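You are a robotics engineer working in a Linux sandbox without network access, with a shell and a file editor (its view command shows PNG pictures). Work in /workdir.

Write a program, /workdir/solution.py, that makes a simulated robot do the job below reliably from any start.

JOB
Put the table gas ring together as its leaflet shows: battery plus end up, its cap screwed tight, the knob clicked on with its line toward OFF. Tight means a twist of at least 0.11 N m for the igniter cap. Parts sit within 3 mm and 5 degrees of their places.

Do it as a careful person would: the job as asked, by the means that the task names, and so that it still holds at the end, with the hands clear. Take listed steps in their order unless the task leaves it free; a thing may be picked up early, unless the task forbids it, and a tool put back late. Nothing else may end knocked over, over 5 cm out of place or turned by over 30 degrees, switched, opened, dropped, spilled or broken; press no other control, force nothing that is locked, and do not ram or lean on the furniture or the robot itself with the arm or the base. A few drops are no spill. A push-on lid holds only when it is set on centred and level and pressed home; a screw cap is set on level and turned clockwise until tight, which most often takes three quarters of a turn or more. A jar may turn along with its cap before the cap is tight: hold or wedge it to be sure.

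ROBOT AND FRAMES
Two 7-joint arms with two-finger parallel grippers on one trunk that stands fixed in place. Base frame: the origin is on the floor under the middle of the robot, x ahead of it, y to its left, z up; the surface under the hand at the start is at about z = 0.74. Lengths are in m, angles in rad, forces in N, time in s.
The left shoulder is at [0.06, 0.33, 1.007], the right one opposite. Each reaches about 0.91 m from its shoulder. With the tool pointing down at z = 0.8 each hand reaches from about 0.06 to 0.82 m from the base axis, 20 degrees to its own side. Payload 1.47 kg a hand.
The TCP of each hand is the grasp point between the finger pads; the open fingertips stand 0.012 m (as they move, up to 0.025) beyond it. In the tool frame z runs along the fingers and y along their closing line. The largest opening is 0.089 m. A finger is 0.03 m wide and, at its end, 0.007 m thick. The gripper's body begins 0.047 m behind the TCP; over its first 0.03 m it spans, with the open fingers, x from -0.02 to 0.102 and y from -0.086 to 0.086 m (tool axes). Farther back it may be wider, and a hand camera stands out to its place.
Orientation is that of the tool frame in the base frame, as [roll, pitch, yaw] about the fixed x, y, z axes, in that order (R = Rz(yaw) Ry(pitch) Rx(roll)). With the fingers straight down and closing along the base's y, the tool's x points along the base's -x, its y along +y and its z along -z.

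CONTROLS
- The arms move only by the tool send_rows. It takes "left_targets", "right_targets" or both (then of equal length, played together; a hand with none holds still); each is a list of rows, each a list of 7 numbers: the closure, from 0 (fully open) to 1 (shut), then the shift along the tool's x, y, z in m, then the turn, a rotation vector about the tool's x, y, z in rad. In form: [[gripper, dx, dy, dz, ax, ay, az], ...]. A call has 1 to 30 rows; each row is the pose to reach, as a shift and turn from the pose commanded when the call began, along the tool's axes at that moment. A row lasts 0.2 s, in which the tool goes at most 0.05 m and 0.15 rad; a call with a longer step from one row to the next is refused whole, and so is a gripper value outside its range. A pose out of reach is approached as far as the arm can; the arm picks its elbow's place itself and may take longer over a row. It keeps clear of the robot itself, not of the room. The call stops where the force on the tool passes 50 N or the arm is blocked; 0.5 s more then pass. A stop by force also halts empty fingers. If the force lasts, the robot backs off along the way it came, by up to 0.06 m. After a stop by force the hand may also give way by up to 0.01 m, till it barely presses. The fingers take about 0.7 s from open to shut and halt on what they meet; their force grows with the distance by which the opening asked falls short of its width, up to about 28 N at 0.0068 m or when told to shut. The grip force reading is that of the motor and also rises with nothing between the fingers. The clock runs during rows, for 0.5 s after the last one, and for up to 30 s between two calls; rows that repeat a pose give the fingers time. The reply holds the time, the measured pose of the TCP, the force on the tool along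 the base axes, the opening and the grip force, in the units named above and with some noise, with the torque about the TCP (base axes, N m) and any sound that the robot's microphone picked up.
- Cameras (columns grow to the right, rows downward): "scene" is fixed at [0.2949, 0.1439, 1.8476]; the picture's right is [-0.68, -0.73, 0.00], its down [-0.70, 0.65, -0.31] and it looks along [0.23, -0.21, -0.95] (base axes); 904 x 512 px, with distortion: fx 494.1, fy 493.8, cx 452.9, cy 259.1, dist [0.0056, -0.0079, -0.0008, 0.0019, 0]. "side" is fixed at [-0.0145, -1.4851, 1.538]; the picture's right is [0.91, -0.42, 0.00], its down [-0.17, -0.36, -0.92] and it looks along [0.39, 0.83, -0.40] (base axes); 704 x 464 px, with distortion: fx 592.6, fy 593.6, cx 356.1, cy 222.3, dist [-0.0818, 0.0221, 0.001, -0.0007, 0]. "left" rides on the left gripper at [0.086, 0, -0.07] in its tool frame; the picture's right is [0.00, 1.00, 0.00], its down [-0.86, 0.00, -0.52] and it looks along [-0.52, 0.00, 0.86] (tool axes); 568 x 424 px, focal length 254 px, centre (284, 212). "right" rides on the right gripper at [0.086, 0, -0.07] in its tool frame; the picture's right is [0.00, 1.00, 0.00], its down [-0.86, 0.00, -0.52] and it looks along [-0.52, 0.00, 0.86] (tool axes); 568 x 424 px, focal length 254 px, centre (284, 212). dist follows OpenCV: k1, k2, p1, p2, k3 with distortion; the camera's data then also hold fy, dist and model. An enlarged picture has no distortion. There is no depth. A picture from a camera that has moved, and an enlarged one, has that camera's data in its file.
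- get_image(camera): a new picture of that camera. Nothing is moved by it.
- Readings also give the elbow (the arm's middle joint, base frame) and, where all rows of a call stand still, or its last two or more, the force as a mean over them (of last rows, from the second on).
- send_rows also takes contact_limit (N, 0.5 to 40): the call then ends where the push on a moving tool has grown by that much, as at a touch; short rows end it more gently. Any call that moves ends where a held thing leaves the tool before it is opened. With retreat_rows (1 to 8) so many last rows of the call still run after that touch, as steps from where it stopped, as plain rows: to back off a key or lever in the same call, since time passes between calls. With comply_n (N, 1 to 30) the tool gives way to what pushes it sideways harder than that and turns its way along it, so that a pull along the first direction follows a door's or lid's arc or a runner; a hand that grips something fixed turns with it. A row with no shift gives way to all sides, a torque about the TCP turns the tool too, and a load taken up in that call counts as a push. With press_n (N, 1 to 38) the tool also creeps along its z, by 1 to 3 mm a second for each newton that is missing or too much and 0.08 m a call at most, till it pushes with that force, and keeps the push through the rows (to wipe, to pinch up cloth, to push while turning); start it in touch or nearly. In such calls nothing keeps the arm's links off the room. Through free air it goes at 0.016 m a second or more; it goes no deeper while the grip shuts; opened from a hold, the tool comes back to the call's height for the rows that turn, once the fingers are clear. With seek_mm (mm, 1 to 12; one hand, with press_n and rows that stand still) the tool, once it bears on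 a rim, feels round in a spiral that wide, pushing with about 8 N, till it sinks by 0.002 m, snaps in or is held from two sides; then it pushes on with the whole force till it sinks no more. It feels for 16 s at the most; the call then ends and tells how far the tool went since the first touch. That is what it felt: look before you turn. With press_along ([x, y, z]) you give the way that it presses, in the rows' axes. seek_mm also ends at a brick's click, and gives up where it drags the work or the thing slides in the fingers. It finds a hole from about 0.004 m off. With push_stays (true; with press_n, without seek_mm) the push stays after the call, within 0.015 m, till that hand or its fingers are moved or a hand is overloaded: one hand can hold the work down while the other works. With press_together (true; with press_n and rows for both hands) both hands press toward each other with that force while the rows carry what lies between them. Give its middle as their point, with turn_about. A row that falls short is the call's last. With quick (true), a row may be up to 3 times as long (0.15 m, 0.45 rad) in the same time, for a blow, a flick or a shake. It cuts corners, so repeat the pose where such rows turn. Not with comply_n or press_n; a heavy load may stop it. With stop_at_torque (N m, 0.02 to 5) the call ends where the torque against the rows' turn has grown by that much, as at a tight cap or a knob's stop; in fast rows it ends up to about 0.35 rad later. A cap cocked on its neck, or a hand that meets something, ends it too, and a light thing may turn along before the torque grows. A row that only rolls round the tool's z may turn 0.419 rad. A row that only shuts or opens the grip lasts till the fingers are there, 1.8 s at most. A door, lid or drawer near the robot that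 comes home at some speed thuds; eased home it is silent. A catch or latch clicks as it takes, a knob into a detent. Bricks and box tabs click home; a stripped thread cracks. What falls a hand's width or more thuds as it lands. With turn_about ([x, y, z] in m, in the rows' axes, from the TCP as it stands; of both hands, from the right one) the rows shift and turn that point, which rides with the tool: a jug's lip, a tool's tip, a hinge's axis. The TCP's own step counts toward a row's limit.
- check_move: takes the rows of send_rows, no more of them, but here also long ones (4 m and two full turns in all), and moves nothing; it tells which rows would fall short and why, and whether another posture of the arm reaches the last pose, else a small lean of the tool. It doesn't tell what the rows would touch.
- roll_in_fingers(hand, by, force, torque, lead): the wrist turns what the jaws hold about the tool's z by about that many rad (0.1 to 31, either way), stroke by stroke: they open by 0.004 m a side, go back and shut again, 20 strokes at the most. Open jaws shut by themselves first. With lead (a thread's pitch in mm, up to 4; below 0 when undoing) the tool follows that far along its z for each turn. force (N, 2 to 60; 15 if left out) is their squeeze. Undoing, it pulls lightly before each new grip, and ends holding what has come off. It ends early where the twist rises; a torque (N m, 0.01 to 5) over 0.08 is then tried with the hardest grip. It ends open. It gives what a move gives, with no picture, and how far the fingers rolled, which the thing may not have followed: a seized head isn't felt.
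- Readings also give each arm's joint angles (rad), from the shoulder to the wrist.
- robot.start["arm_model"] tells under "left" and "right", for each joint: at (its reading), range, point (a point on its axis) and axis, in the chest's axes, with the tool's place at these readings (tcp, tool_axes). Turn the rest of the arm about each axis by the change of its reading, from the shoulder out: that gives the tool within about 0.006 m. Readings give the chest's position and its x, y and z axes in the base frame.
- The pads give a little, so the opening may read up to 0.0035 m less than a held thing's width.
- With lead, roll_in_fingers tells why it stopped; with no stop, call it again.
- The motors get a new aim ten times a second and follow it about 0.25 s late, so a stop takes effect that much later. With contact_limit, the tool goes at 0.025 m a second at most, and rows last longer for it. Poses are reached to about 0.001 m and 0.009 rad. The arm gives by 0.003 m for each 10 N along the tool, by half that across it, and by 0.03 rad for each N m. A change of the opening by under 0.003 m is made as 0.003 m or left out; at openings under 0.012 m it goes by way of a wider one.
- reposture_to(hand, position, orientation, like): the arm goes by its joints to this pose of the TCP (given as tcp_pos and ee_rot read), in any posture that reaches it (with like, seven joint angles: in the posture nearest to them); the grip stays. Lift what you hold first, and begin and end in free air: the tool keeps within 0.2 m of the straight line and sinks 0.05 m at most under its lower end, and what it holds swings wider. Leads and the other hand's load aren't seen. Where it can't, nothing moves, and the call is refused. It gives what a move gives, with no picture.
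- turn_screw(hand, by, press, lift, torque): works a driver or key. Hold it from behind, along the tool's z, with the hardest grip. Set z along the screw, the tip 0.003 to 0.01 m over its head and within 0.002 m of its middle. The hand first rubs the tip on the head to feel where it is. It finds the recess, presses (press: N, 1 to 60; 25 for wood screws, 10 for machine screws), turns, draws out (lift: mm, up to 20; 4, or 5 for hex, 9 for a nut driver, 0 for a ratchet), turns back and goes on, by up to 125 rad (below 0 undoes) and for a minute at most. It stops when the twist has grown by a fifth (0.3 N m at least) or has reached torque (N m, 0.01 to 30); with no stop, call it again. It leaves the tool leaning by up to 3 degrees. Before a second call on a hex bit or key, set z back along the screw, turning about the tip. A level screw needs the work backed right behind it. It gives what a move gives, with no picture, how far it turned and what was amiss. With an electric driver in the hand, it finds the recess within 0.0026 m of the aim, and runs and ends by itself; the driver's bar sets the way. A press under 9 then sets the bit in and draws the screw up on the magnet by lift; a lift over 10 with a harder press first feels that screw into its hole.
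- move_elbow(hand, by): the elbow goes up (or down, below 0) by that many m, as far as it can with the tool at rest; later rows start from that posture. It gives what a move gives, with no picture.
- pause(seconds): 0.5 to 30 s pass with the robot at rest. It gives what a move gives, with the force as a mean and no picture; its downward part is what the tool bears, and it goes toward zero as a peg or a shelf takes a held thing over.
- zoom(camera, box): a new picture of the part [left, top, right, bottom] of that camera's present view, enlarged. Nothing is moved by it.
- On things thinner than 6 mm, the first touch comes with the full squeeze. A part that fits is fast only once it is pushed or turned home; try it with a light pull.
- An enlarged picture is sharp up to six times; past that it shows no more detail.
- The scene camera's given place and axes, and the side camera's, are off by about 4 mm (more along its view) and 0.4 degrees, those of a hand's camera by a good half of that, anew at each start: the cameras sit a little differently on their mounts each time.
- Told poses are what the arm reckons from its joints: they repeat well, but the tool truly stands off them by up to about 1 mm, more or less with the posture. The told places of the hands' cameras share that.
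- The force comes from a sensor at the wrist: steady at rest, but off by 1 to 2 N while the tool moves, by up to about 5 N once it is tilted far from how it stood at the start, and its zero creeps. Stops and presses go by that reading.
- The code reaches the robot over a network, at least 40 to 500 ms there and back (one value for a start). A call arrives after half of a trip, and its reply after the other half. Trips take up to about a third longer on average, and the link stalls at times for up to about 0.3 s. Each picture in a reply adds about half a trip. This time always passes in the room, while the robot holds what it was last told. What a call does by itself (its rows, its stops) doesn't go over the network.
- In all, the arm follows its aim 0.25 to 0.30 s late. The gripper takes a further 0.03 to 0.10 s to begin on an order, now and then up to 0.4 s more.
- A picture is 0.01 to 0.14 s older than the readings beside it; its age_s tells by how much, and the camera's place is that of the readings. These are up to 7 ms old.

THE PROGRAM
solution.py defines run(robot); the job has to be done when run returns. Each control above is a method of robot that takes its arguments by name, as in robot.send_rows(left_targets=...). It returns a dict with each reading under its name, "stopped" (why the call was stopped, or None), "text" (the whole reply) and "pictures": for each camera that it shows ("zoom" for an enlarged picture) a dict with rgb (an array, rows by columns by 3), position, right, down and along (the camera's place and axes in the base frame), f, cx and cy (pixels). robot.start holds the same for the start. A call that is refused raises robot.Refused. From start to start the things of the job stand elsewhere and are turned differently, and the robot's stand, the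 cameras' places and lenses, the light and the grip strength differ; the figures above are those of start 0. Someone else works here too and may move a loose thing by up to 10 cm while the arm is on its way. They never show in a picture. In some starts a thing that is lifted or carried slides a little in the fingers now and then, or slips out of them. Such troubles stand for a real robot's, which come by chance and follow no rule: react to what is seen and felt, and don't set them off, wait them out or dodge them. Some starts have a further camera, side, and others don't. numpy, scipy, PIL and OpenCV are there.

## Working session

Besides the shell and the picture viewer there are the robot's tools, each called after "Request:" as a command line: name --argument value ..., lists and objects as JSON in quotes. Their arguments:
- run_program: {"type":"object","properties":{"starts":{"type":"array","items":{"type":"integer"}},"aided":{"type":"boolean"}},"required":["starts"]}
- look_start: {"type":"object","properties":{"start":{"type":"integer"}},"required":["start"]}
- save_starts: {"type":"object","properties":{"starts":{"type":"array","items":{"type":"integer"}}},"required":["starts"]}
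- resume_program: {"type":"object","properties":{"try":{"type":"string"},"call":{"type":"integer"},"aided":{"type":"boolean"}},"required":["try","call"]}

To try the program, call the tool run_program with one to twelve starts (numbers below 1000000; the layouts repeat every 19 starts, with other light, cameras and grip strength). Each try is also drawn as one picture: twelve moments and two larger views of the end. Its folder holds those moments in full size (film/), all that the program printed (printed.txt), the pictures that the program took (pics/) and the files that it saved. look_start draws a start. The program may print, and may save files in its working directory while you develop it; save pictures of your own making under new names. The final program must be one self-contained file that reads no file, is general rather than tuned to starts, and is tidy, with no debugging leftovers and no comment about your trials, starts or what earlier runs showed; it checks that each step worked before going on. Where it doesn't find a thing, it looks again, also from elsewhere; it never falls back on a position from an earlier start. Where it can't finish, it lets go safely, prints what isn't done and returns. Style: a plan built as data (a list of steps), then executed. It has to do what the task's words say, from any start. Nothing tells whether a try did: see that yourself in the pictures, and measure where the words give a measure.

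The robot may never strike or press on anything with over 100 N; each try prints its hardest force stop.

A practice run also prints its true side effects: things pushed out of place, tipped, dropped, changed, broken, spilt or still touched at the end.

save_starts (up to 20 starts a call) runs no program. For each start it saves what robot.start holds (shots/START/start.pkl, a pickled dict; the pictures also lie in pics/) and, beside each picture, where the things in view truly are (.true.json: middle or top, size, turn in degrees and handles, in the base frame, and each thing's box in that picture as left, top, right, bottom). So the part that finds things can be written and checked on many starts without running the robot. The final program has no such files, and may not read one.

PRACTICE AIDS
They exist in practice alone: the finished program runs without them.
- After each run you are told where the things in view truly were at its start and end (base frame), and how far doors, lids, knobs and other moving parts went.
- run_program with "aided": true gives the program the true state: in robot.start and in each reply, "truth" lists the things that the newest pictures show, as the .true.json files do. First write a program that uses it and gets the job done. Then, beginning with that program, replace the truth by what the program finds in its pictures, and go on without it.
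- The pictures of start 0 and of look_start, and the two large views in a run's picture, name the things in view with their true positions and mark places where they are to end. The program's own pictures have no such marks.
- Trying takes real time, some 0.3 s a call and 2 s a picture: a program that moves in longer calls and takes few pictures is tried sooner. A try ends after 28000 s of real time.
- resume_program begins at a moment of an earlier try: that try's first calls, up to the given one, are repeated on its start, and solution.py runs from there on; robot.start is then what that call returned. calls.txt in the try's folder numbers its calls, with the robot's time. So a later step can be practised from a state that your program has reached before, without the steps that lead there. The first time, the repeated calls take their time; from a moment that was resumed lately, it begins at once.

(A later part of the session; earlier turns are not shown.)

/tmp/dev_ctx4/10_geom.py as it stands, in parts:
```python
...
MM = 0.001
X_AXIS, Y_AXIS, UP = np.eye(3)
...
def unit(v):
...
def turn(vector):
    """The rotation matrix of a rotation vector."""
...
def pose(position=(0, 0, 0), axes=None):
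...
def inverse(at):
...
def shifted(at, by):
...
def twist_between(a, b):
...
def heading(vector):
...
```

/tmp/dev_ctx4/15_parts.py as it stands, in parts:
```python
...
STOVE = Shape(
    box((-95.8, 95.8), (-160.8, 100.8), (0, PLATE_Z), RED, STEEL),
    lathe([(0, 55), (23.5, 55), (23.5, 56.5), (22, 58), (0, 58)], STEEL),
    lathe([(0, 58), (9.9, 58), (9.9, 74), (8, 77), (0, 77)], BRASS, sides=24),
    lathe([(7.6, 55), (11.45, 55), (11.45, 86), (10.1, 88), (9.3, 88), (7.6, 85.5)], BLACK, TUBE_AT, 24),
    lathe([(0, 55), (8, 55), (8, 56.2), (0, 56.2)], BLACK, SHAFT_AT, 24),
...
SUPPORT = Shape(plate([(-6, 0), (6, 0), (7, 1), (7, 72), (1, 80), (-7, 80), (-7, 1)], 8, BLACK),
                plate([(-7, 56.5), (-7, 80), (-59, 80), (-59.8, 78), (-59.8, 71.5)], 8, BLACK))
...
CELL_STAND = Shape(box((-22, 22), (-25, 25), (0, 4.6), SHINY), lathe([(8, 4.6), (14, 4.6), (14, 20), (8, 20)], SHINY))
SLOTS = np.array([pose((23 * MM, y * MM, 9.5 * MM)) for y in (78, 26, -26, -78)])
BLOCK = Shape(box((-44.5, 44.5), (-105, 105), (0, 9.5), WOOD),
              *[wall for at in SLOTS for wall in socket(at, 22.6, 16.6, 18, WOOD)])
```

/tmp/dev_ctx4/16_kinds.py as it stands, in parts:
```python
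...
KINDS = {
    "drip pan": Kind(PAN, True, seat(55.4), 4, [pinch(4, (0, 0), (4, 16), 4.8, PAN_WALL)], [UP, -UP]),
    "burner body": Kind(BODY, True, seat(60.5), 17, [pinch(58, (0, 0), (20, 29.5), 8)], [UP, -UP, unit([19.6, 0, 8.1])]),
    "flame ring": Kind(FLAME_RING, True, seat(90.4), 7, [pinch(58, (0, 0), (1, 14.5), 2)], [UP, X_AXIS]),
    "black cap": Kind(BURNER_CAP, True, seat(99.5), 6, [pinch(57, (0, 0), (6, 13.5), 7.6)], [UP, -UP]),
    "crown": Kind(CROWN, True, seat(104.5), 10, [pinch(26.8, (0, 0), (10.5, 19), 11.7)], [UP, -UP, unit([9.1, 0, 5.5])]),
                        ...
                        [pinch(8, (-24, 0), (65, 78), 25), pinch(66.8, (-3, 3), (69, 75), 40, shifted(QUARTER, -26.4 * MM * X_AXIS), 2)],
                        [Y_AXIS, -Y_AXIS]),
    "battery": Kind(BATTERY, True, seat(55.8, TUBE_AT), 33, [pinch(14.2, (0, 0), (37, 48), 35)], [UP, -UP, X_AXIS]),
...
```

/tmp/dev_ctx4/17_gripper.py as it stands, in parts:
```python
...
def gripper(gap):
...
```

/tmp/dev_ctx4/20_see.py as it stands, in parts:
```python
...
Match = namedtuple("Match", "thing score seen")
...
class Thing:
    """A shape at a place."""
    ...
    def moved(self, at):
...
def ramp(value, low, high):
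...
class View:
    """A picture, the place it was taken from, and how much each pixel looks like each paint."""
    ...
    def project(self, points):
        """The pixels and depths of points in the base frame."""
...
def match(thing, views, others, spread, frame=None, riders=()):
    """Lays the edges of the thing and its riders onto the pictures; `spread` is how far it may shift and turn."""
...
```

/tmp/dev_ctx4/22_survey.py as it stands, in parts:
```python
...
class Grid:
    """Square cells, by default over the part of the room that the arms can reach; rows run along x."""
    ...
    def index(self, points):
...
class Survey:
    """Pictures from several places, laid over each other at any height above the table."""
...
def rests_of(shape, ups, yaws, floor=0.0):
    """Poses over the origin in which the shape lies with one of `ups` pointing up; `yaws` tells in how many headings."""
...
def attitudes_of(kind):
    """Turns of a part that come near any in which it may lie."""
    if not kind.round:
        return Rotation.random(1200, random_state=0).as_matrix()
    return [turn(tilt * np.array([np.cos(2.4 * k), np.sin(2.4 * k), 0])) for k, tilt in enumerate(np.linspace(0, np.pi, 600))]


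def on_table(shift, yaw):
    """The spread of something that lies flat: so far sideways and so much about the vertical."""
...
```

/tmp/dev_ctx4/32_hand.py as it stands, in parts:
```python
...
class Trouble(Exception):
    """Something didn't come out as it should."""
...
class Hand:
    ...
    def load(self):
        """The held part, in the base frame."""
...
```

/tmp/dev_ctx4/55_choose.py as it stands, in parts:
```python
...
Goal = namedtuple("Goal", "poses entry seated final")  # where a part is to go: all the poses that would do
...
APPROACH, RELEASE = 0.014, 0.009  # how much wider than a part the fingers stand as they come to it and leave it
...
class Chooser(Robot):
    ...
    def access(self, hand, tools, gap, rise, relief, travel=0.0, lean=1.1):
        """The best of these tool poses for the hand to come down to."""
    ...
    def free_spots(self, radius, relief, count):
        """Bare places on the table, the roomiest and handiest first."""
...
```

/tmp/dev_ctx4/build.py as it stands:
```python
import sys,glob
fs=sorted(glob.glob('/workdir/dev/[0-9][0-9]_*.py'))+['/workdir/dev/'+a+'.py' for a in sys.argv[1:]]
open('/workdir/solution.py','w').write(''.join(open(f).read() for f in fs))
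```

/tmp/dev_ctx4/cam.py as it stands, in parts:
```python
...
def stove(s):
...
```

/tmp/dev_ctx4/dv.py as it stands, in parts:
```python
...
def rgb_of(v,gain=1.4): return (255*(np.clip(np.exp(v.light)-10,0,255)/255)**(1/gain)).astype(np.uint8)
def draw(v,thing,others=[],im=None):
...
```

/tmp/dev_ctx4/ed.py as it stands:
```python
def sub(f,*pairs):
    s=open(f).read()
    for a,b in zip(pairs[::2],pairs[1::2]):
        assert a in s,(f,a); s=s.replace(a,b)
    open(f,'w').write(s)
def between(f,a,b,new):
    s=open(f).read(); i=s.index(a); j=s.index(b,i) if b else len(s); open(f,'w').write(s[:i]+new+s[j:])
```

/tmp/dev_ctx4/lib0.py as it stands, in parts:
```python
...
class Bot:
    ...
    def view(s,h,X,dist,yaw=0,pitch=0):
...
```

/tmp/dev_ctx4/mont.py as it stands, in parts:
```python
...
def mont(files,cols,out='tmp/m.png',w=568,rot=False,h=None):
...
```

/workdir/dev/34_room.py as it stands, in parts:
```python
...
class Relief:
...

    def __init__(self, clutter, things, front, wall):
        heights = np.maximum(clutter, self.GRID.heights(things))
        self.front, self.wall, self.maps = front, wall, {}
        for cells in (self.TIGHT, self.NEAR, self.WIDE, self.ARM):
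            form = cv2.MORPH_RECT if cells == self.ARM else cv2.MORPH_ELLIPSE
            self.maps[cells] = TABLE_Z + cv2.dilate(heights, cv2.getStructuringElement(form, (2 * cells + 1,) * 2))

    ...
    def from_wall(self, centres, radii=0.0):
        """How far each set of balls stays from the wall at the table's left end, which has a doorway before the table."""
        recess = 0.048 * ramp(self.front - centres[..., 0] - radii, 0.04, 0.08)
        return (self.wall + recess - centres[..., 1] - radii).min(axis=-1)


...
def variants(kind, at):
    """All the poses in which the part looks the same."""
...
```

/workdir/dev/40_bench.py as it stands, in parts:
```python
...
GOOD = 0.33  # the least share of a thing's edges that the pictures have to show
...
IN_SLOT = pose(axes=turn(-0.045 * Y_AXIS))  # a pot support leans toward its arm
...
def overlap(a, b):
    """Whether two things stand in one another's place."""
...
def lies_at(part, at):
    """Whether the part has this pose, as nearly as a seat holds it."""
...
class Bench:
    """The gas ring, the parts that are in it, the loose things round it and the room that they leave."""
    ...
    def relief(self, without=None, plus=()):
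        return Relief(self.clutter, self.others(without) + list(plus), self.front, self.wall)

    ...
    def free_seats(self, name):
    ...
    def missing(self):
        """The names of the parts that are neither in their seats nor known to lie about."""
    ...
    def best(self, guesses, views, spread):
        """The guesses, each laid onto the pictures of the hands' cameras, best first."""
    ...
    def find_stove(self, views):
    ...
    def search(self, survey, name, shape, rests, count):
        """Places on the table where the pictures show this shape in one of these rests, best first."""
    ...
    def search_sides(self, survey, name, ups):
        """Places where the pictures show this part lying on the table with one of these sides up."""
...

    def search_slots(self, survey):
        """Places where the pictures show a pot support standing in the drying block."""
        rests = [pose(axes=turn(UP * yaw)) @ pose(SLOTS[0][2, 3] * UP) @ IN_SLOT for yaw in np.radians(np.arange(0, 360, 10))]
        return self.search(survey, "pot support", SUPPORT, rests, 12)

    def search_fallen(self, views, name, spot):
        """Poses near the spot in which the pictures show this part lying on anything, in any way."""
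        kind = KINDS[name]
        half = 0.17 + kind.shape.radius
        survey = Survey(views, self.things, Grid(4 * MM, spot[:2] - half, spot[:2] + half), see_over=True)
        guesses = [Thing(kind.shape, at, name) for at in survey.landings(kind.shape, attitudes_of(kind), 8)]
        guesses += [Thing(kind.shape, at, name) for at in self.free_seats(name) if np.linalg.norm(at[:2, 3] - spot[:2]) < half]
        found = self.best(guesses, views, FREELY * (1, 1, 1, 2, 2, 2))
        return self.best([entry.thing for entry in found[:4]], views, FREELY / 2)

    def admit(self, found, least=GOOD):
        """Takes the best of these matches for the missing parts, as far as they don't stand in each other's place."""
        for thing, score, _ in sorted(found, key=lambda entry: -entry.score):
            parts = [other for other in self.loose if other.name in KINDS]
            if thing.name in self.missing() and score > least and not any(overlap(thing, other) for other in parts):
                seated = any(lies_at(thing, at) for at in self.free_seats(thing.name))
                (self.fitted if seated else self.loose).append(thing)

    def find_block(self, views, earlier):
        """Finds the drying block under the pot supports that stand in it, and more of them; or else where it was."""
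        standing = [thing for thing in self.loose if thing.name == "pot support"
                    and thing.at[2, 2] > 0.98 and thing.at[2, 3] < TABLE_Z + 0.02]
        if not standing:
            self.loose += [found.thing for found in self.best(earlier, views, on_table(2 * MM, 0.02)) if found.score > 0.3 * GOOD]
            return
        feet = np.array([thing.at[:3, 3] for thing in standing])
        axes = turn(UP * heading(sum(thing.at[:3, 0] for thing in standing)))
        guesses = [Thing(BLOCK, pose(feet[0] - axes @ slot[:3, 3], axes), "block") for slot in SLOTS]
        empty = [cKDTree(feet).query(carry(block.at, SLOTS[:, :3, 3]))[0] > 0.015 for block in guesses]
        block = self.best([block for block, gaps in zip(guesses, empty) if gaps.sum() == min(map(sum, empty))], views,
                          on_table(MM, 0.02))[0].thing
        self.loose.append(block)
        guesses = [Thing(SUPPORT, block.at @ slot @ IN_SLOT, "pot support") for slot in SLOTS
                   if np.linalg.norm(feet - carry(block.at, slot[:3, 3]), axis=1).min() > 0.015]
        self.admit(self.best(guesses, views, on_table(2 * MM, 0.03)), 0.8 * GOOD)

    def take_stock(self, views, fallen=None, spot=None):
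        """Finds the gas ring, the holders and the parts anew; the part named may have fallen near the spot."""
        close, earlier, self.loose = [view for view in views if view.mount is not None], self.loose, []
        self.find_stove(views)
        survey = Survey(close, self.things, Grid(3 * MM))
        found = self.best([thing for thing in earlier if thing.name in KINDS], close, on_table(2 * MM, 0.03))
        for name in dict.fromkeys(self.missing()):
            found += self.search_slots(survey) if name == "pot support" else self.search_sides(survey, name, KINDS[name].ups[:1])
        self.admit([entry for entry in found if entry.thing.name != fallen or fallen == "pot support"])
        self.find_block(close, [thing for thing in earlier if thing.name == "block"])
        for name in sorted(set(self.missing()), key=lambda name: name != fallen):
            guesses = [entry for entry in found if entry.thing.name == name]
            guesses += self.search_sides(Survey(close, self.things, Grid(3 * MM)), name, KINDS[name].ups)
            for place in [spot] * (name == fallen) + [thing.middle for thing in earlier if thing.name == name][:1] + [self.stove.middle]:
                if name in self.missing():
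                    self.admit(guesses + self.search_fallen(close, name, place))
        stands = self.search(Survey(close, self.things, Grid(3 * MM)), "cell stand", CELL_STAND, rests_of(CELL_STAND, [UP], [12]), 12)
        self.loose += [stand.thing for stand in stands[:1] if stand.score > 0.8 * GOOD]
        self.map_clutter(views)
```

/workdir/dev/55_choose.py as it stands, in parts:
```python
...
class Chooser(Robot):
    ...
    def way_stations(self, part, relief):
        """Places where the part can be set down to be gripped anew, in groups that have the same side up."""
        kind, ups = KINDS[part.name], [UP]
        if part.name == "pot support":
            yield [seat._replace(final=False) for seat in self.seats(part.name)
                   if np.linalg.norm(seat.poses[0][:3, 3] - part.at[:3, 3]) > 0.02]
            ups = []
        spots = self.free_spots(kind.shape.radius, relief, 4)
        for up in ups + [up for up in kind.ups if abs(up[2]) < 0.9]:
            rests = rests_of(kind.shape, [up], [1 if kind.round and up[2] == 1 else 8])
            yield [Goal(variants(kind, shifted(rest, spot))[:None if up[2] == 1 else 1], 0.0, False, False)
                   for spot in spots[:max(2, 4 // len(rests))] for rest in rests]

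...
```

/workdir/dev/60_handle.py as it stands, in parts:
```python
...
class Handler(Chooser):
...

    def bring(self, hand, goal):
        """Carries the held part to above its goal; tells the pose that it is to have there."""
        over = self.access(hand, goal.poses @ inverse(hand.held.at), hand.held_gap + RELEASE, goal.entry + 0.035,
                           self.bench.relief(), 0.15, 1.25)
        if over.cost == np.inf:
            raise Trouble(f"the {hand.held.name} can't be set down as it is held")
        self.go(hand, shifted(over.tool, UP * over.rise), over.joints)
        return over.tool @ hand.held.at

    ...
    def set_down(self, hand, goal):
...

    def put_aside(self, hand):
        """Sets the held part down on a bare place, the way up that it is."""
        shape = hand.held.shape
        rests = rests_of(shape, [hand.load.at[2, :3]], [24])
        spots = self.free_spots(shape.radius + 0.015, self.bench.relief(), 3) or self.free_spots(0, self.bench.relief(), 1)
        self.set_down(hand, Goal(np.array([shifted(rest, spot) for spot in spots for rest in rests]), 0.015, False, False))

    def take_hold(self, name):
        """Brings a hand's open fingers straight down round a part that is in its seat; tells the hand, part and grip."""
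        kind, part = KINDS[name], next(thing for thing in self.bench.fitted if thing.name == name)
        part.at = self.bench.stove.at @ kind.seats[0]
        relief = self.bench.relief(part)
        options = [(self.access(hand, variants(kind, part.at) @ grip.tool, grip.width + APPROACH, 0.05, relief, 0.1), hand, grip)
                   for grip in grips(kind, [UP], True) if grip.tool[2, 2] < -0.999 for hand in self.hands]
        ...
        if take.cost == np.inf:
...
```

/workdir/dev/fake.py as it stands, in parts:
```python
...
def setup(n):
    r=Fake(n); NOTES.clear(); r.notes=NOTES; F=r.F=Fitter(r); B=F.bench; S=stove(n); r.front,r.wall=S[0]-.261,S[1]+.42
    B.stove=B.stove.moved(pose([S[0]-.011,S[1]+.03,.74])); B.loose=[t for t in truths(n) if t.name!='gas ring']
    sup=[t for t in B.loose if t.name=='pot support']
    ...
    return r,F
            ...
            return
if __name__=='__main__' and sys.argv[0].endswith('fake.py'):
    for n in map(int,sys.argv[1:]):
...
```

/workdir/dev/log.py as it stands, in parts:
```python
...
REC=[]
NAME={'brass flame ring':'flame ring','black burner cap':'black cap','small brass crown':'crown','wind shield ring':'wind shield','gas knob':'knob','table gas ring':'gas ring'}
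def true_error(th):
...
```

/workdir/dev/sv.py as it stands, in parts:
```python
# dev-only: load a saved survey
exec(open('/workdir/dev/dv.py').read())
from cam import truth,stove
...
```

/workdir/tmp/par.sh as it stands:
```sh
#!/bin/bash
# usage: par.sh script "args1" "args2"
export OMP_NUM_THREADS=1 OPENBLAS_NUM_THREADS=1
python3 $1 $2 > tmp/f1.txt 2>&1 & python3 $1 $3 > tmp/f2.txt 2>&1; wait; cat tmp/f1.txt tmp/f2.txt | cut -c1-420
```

```bash
cd /workdir && cat > dev/rv.py <<'E'
# dev-only: replay recorded matches and surveys of a run
exec(open('/workdir/dev/dv.py').read())
import json
SH={n:k.shape for n,k in KINDS.items()}; SH.update({'block':BLOCK,'cell stand':CELL_STAND,'gas ring':STOVE})
def recs(run): return pickle.load(open(f'/workdir/runs/{run}/rec.pkl','rb'))
def files(run): return [x for x in sorted(glob.glob(f'/workdir/runs/{run}/pics/*.png'),key=lambda x:int(os.path.basename(x).split('_')[0])) if not os.path.basename(x).startswith('000')]
def picture(run,i):
    f=files(run)[i]; p=json.load(open(f[:-3]+'json')); p['rgb']=cv2.imread(f)[...,::-1].copy(); return p
def T(l): return [Thing(SH[n] if n else gripper(abs(g)),a,n) for n,a,g in l]
def view_of(run,d):
    v=View(picture(run,d['pic']),d['tone'],d['mount'],d['gap']); v.eye=d['eye']; return v
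def replay(run,r): return [view_of(run,d) for d in r['views']],Thing(SH[r['name']],r['at'],r['name']),T(r['others']),T(r['riders'])
def show(run,ids,cols=3,plain=False):
    R=recs(run); ims=[]
    for i in ids:
        vs,t,o,rd=replay(run,R[i]); ims+=[rgb_of(v) if plain else draw(v,t.moved(R[i]['found']),o+rd) for v in vs[:3]]
    mont(ims,min(cols,len(ims)),w=568)
def stock(run,k):
    d=pickle.load(open(f'/workdir/runs/{run}/stock{k}.pkl','rb')); B=Bench.__new__(Bench)
    B.front,B.back,B.wall=d['edges']; B.stove=Thing(STOVE,d['stove'],'gas ring'); B.loose=T(d['loose']); B.fitted=T(d['fitted'])
    return B,[view_of(run,v) for v in d['views']],d
if __name__=='__main__' and len(sys.argv)>2 and sys.argv[0].endswith('rv.py'): show(sys.argv[1],[int(a) for a in sys.argv[2:] if a!='-p'],plain='-p' in sys.argv)
E
grep -n "flame ring" runs/016_start0/log.txt | cut -c1-170; sed -n '/LEG flame ring right 1.0/,/STOCK/p' runs/016_start0/log.txt | cut -c1-200 | head -14
```

```text
68:[114]      see20x1 flame ring 0.82 106 moved [ 0.4  0.6 -0.   0.   0.   0.1] ERR [ 0.  -0.2  0.1] tilt 0/0.0
104:[142] LEG flame ring right 1.0 tilt 0 w 0.058 final [630.  40. 830.] 1 s
108:[153]      see43x1 flame ring 0.75 209 moved [ 0.3  0.  -0.   0.  -0.  -0. ] ERR [-0.1 -0.7  0. ] tilt 0/0.0
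117:[164] TROUBLE the flame ring slipped out of the fingers
143:[213] LEG flame ring right 9.9 tilt 59 w 0.058 station [ 561. -221.  769.] 17 s
146:[247]      see50x1 flame ring 0.66 206 moved [0.1 0.8 0.3 0.  0.  0. ] ERR [-0.1  0.4  0.3] tilt 0/179.7
154:[258] TROUBLE the flame ring can't be set down as it is held
185:[323] LEG flame ring right 1.1 tilt 0 w 0.058 final [629.  39. 830.] 1 s
189:[359]      see57x1 flame ring 0.73 207 moved [ 0.2 -0.4 -0.1 -0.  -0.  -0. ] ERR [-0.1 -0.7  0. ] tilt 0/0.0
204:[378]      see67x2 flame ring 0.65 487 moved [ 0.1  0.  -1.3  0.   0.1 -0. ] ERR [-0.9 -1.2 -0.6] tilt 0/0.0
205:[378]      see68x2 flame ring 0.65 486 moved [ 0.1  0.  -1.3  0.1  0.1 -0. ] ERR [-0.9 -1.2 -0.6] tilt 0/0.0
209:[381]      see71x2 flame ring 0.61 513 moved [-0.   0.2 -0.2 -0.1  0.1  0. ] ERR [-1.2 -0.5 -0.8] tilt 0/0.0
210:[381]      see72x2 flame ring 0.61 515 moved [-0.1  0.2 -0.2 -0.2  0.1  0.1] ERR [-1.2 -0.5 -0.8] tilt 0/0.0
215:[383]      see75x2 flame ring 0.56 414 moved [ 0.  -0.3  0.5 -0.7 -0.2  0. ] ERR [-0.7 -0.6  0.3] tilt 0/0.0
216:[383]      see76x2 flame ring 0.56 417 moved [ 0.  -0.5  0.5 -1.  -0.4  0. ] ERR [-0.7 -0.7  0.3] tilt 0/0.0
221:[388]      see79x2 flame ring 0.68 489 moved [ 0.   0.  -0.   0.1  0.  -0. ] ERR [-0.8 -0.5 -0.1] tilt 0/0.1
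222:[388]      see80x2 flame ring 0.68 489 moved [ 0.   0.  -0.   0.1  0.  -0. ] ERR [-0.8 -0.5 -0.1] tilt 0/0.1
223:[388]      LIES flame ring True [ 0.   0.  -0.   0.1  0.  -0. ]
[142] LEG flame ring right 1.0 tilt 0 w 0.058 final [630.  40. 830.] 1 s
[150]   #82 repo l [ 300.2  279.4 1130.4] F [ 0.5 -0.2 -0.4] g 13.9  
[152]   #83 repo r [ 569.6 -184.2  863.4] F [0.2 0.3 0. ] g 66.5  
[153]   #84 send r [ 569.6 -184.3  863.3] F [ 0.1  0.2 -0.1] g 72.5  
[153]      see43x1 flame ring 0.75 209 moved [ 0.3  0.  -0.   0.  -0.  -0. ] ERR [-0.1 -0.7  0. ] tilt 0/0.0
[153]      see45x1 black cap 0.57 149 moved [ 1.1 -0.  -0.  -0.  -0.  -0.2] ERR [ 0.8 -0.9  0.4] tilt 0/0.0
[153]      see46x1 pot support 0.78 38 moved [-0.2  0.9 -0.   0.  -0.   1.5] ERR [-1.8 -1.  -1. ] tilt 3/2.6
[153]      see49x1 battery 0.74 95 moved [ 0.3 -1.  -0.1  0.   0.   0.7] ERR [ 0.3 -1.3 -0.2] tilt 0/0.0
[154]   #86 send r [ 570.2 -183.5  863.3] F [-0.1  0.1 -0.2] g 72.5  
[159]   #87 send r [ 569.5 -183.7  762.5] F [ 0.   0.1 -0.1] g 72.5 {'contact_limit': 5.0} 
[161]   #88 send r [ 569.6 -183.6  762.8] F [-0.6  0.   0.2] g 57.1  
[162]   #89 send r [ 570.1 -183.   787.8] F [-0.1  0.  -1.4] g 57.1  
[164]   #90 send r [ 569.3 -183.6  835.8] F [ 0.1  0.2 -0.1] g 0.0  stopped in row 4 (right hand): the held thing left the tool
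[164] TROUBLE the flame ring slipped out of the fingers
```

```bash
cd /workdir && cat > tmp/o7.py <<'E'
exec(open('dev/rv.py').read())
run='016_start0'; R=recs(run); ims=[]
ids=[43,67]+[i for i,r in enumerate(R) if r['name']=='wind shield' and len(r['views'])==2][:1]
for i in ids:
    vs,t,o,rd=replay(run,R[i])
    for v in vs:
        p,d=v.project(t.middle); h=int(v.f*t.shape.radius/d*1.3); im=picture(run,R[i]['views'][vs.index(v)]['pic'])['rgb']
        ims.append(im[max(0,int(p[1])-h):int(p[1])+h,max(0,int(p[0])-h):int(p[0])+h].copy())
mont(ims,5,w=330,h=330)
E
python3 tmp/o7.py
```

```text
(no output)
```

View /workdir/tmp/m.png

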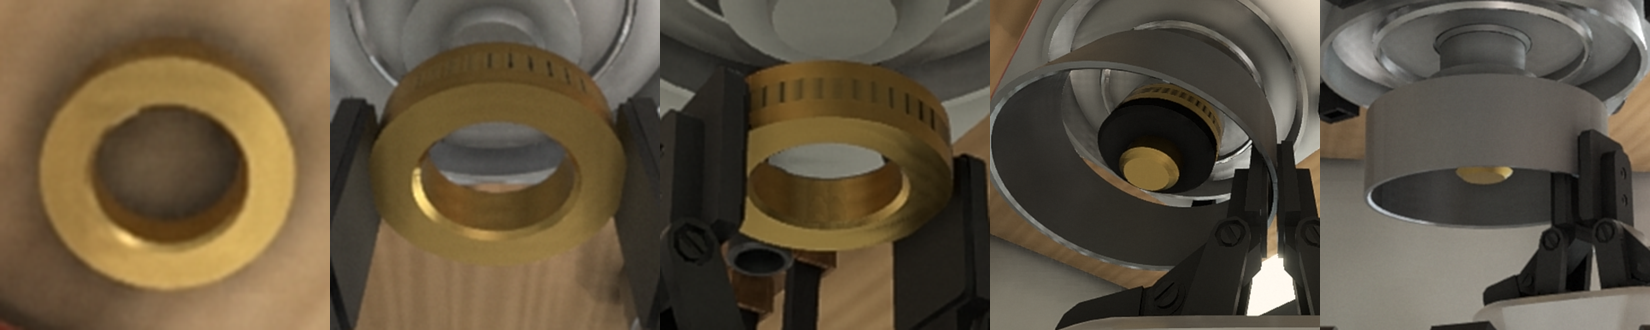

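```bash
cd /workdir && python3 - <<'E'
exec(open('dev/ed.py').read())
sub('dev/22_survey.py','''    return [turn(tilt * np.array([np.cos(2.4 * k), np.sin(2.4 * k), 0])) for k, tilt in enumerate(np.linspace(0, np.pi, 600))]''',
'''    tilts = np.linspace(0, np.arccos(min(up[2] for up in kind.ups)), 600)
    return [turn(tilt * np.array([np.cos(2.4 * k), np.sin(2.4 * k), 0])) for k, tilt in enumerate(tilts)]''')
sub('dev/34_room.py','''things, front, wall):''','''things, edges):''','''        self.front, self.wall, self.maps = front, wall, {}''','''        (self.front, self.back, self.wall), self.maps = edges, {}''',
'''        """How far each set of balls stays from the wall at the table's left end, which has a doorway before the table."""
        recess = 0.048 * ramp(self.front - centres[..., 0] - radii, 0.04, 0.08)
        return (self.wall + recess - centres[..., 1] - radii).min(axis=-1)''',
'''        """How far each set of balls stays from the walls and within the known room; the left wall has a doorway."""
        x, y = centres[..., 0], centres[..., 1]
        doorway = 0.048 * ramp(self.front - x - radii, 0.045, 0.09)
        return (np.min([self.wall + doorway - y, self.back - x, y - self.GRID.low[1], x + 0.25], axis=0) - radii).min(axis=-1)''')
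sub('dev/40_bench.py','list(plus), self.front, self.wall)','list(plus), (self.front, self.back, self.wall))')
between('dev/40_bench.py','    def admit(','        stands = self.search(','''    def admit(self, found, least=GOOD):
        """Takes the best of these matches for the missing parts, as far as they don't stand in each other's place."""
        def merit(entry):
            return entry.score * (1 - 0.4 * ramp(np.linalg.norm(entry.thing.middle - self.stove.middle), 0.55, 0.75))

        for entry in sorted(found, key=merit, reverse=True):
            thing, parts = entry.thing, [other for other in self.loose if other.name in KINDS]
            if thing.name in self.missing() and merit(entry) > least and not any(overlap(thing, other) for other in parts):
                seated = any(lies_at(thing, at) for at in self.free_seats(thing.name))
                (self.fitted if seated else self.loose).append(thing)

    def find_block(self, survey, earlier):
        """Finds the drying block, by the pot supports in it or where it was; gives matches for supports in its slots."""
        rests = [pose(axes=turn(UP * yaw)) @ pose(SLOTS[0][2, 3] * UP) @ IN_SLOT for yaw in np.radians(np.arange(0, 360, 10))]
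        standing = self.search(survey, "pot support", SUPPORT, rests, 12) if "pot support" in self.missing() else []
        standing = [entry for entry in standing if entry.score > 0.7 * GOOD]

        def tenants(block):
            return [next((entry for entry in standing if np.linalg.norm(twist_between(entry.thing.at, at) * (1, 1, 1, 0, 0, 0.05)) < 0.015),
                         None) for at in block.at @ SLOTS]

        def votes(block):
            return sum(entry.score for entry in tenants(block) if entry)

        def centred(block):
            pairs = [(entry.thing.at, slot) for entry, slot in zip(tenants(block), SLOTS) if entry]
            axes = turn(UP * heading(sum(at[:3, 0] for at, _ in pairs)))
            return block.moved(pose(np.mean([at[:3, 3] - axes @ slot[:3, 3] for at, slot in pairs], axis=0), axes))

        guesses = [Thing(BLOCK, entry.thing.at @ inverse(slot @ IN_SLOT), "block") for entry in standing for slot in SLOTS]
        guesses = earlier + [centred(block) for block in sorted(guesses, key=votes)[-12:]]
        found = max(self.best(guesses, survey.views, on_table(MM, 0.02)), key=lambda entry: 1.5 * entry.score + votes(entry.thing), default=None)
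        if found is None or found.score + votes(found.thing) < 0.3 * GOOD:
            return []
        self.loose.append(found.thing)
        slots = [Thing(SUPPORT, at @ IN_SLOT, "pot support") for at in found.thing.at @ SLOTS]
        return self.best(slots, survey.views, on_table(2 * MM, 0.03))

    def take_stock(self, views, fallen=None, spot=None):
        """Finds the gas ring, the holders and the parts anew; the part named may have fallen near the spot."""
        close, earlier, self.loose = [view for view in views if view.mount is not None], self.loose, []
        self.find_stove(views)
        survey = Survey(close, self.things, Grid(3 * MM))
        found = self.best([thing for thing in earlier if thing.name in KINDS], close, on_table(2 * MM, 0.03))
        for name in set(self.missing()) - {"pot support"}:
            found += self.search_sides(survey, name, KINDS[name].ups[:1])
        self.admit([entry for entry in found if entry.thing.name not in (fallen, "pot support")])
        slots = self.find_block(survey, [thing for thing in earlier if thing.name == "block"])
        self.admit(slots[:self.missing().count("pot support") - (fallen == "pot support")], 0.8 * GOOD)
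        for name in sorted(set(self.missing()), key=lambda name: (name != fallen, name)):
            guesses = [entry for entry in found + slots if entry.thing.name == name]
            guesses += self.search_sides(Survey(close, self.things, Grid(3 * MM)), name, KINDS[name].ups)
            for place in [spot] * (name == fallen) + [thing.middle for thing in earlier if thing.name == name][:1] + [self.stove.middle]:
                if name in self.missing():
                    self.admit(guesses + self.search_fallen(close, name, place))
''')
between('dev/40_bench.py','    def search_slots(','    def search_fallen(','')
sub('dev/16_kinds.py','[Y_AXIS, -Y_AXIS]),','[unit([71.5, 0, 53.8]), Y_AXIS, -Y_AXIS]),')
between('dev/60_handle.py','    def put_aside(','    def take_hold(','''    def put_aside(self, hand):
        """Sets the held part down on a bare place, on one of the sides that it can lie on, or else the way up that it is."""
        kind, relief = KINDS[hand.held.name], self.bench.relief()
        spots = self.free_spots(kind.shape.radius + 0.015, relief, 3) or self.free_spots(0, relief, 1)
        for up in kind.ups + [hand.load.at[2, :3]]:
            poses = [at for rest in rests_of(kind.shape, [up], [1 if kind.round and abs(up[2]) == 1 else 12]) for spot in spots
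                     for at in variants(kind, shifted(rest, spot))]
            goal = Goal(np.array(poses), 0.015, False, False)
            if self.access_with_load(hand, goal).cost < np.inf:
                return self.set_down(hand, goal)
        raise Trouble(f"there is no place for the {hand.held.name}")

''')
between('dev/60_handle.py','    def bring(','        if over.cost == np.inf','''    def access_with_load(self, hand, goal):
        return self.access(hand, goal.poses @ inverse(hand.held.at), hand.held_gap + RELEASE, goal.entry + 0.035,
                           self.bench.relief(), 0.15, 1.25)

    def bring(self, hand, goal):
        """Carries the held part to above its goal; tells the pose that it is to have there."""
        over = self.access_with_load(hand, goal)
''')
sub('dev/55_choose.py','''            yield [Goal(variants(kind, shifted(rest, spot))[:None if up[2] == 1 else 1], 0.0, False, False)''','''            yield [Goal(variants(kind, shifted(rest, spot))[:None if up[2] == 1 else 1], 0.0, False, False)''')
E
cat > tmp/a.py <<'E'
exec(open('dev/rv.py').read())
NAME={'brass flame ring':'flame ring','black burner cap':'black cap','small brass crown':'crown','wind shield ring':'wind shield','gas knob':'knob','table gas ring':'gas ring'}
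_admit=Bench.admit
def admit(s,found,least=GOOD):
    n=len(s.loose); _admit(s,found,least)
    for t in s.loose[n:]: t.score=next(e.score for e in found if e.thing is t)
Bench.admit=admit
for a in sys.argv[1:]:
    run,k=a.split(':'); B,views,d=stock(run,k); t0=time.time(); B.take_stock(views,d['fallen'],d['spot'])
    print(a,d['fallen'],f'{time.time()-t0:.0f}s missing',B.missing(),len(B.fitted),'; '.join(f"{t.name[:7]} {(t.middle*1000).round().astype(int).tolist()} {t.at[2,2]:.1f} s{getattr(t,'score',0):.2f}" for t in B.loose if t.name in('pot support','block',d['fallen'])))
E
tmp/par.sh tmp/a.py "016_start2:1 016_start2:2 016_start2:3 016_start2:4" "016_start2:5 016_start0:1 016_start0:2 016_start0:3"
```

```text
016_start2:1 None 17s missing [] 0 block [672, -282, 753] 1.0 s0.00; pot sup [661, -204, 788] 1.0 s0.60; pot sup [668, -308, 788] 1.0 s0.57; pot sup [665, -257, 788] 1.0 s0.51; pot sup [672, -360, 788] 1.0 s0.40
016_start2:2 pot support 30s missing [] 9 block [670, -282, 753] 1.0 s0.00; pot sup [492, -415, 746] 0.6 s0.81
016_start2:3 pot support 31s missing [] 9 block [670, -282, 753] 1.0 s0.00; pot sup [502, -407, 747] 0.6 s0.84
016_start2:4 pot support 28s missing [] 9 block [550, -841, 754] 1.0 s0.00; pot sup [502, -407, 746] 0.6 s0.79
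016_start2:5 pot support 31s missing [] 9 block [700, -787, 754] 1.0 s0.00; pot sup [502, -407, 747] 0.6 s0.83
016_start0:1 None 16s missing [] 0 block [725, -263, 754] 1.0 s0.00; pot sup [723, -185, 788] 1.0 s0.57; pot sup [721, -237, 788] 1.0 s0.49; pot sup [719, -288, 788] 1.0 s0.47; pot sup [716, -341, 788] 1.0 s0.42
016_start0:2 flame ring 33s missing [] 2 block [725, -263, 753] 1.0 s0.00; pot sup [723, -185, 788] 1.0 s0.62; pot sup [716, -340, 787] 1.0 s0.54; pot sup [721, -237, 788] 1.0 s0.54; pot sup [719, -288, 787] 1.0 s0.51; flame r [573, -181, 747] 1.0 s0.76
016_start0:3 flame ring 33s missing [] 2 block [726, -263, 753] 1.0 s0.00; pot sup [716, -340, 787] 1.0 s0.62; pot sup [724, -185, 787] 1.0 s0.58; pot sup [719, -288, 788] 1.0 s0.49; pot sup [721, -237, 787] 1.0 s0.48; flame r [570, -229, 747] 1.0 s0.77
```

```bash
cd /workdir && python3 - <<'E'
exec(open('dev/ed.py').read())
between('dev/40_bench.py','        def merit(entry):','                seated = any','''        for thing, score, _ in sorted(found, key=lambda entry: -entry.score):
            parts = [other for other in self.loose if other.name in KINDS]
            if thing.name in self.missing() and score > least and not any(overlap(thing, other) for other in parts):
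''')
between('dev/40_bench.py','    def best(self','    def find_stove','''    def best(self, guesses, views, spread):
        """The guesses, each laid onto the pictures of the hands' cameras, best first; those far from the work count less."""
        close, found = [view for view in views if view.mount is not None], []
        for guess in guesses:
            if guess.shape is STOVE:
                found.append(match(guess, close, [], spread))
            else:
                thing, score, seen = match(guess, close, self.things, spread)
                found.append(Match(thing, score * (1 - 0.4 * ramp(np.linalg.norm(thing.middle - self.stove.middle), 0.55, 0.75)), seen))
        return sorted(found, key=lambda entry: -entry.score)

''')
E
tmp/par.sh tmp/a.py "016_start2:3 016_start2:5" "016_start0:1"; tmp/par.sh dev/fake.py "0 2 4" "7 9 17" | cut -c1-300; python3 dev/build.py log
```

```text
016_start2:3 pot support 30s missing [] 9 block [670, -282, 753] 1.0 s0.00; pot sup [502, -407, 747] 0.6 s0.84
016_start2:5 pot support 29s missing [] 9 block [700, -787, 754] 1.0 s0.00; pot sup [502, -407, 747] 0.6 s0.83
016_start0:1 None 15s missing [] 0 block [725, -263, 754] 1.0 s0.00; pot sup [723, -185, 788] 1.0 s0.57; pot sup [721, -237, 788] 1.0 s0.49; pot sup [719, -288, 788] 1.0 s0.47; pot sup [716, -341, 788] 1.0 s0.42
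0 17s t545 wall-0.008 room0.030 pan:l1.4/10 body:r0.1/0 ring:r1.0/0 cap:r1.3/0 crow:r3.6/29 shie:l1.8/0 (high 1.04) supp:r1.9/18 supp:r1.2/18 supp:r0.6/3 supp:r0.4/3 batt:r0.6/0 cap:l5.1/45 knob:l0.6/0
2 18s t566 wall-0.008 room0.023 pan:l1.4/10 body:r0.5/0 ring:r1.1/0 cap:r1.8/0 crow:r1.1/0 shie:l2.7/15 supp:r1.2/18 supp:r0.9/3 supp:r0.7/3 supp:r0.3/3 batt:r0.3/0 cap:r4.0/45 knob:r1.1/0
4 20s t555 wall-0.002 room0.017 pan:l1.5/10 body:l0.2/0 ring:r1.1/0 cap:r1.4/0 (ball2 0.017 repo) crow:r1.9/14 shie:l2.2/15 supp:l1.5/18 supp:r0.7/3 supp:r0.4/3 supp:r0.3/3 batt:l0.7/0 cap:r4.6/30 (high 1.00) knob:r1.1/0
7 19s t556 wall-0.008 room0.030 pan:l1.5/10 body:r0.3/0 ring:r1.8/14 cap:l1.2/0 crow:r1.1/0 shie:l2.2/0 supp:r1.2/18 supp:r0.9/3 supp:r0.7/3 supp:r0.3/3 batt:r0.6/0 cap:r4.0/45 knob:r1.5/0
9 46s t586 wall-0.008 room0.027 pan:l1.6/10 body:r0.3/0 ring:r1.6/0 cap:r1.4/0 crow:r1.3/0 shie:l3.0/0 supp:r1.3/18 supp:r0.9/3 supp:r0.6/3 supp:r0.3/3 batt:r0.6/0 cap*:l5.9/0 cap:l3.5/45 knob:l0.6/0
17 36s t590 wall-0.008 room0.028 pan:l1.7/10 body:l0.2/0 ring:l1.6/0 cap:r1.6/0 crow:r1.2/0 shie:l2.5/0 supp:l1.3/18 supp:r0.6/3 supp:r0.4/3 supp:r0.4/3 batt:l1.2/0 cap*:l4.1/14 cap:r4.0/45 knob:l0.6/0
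```

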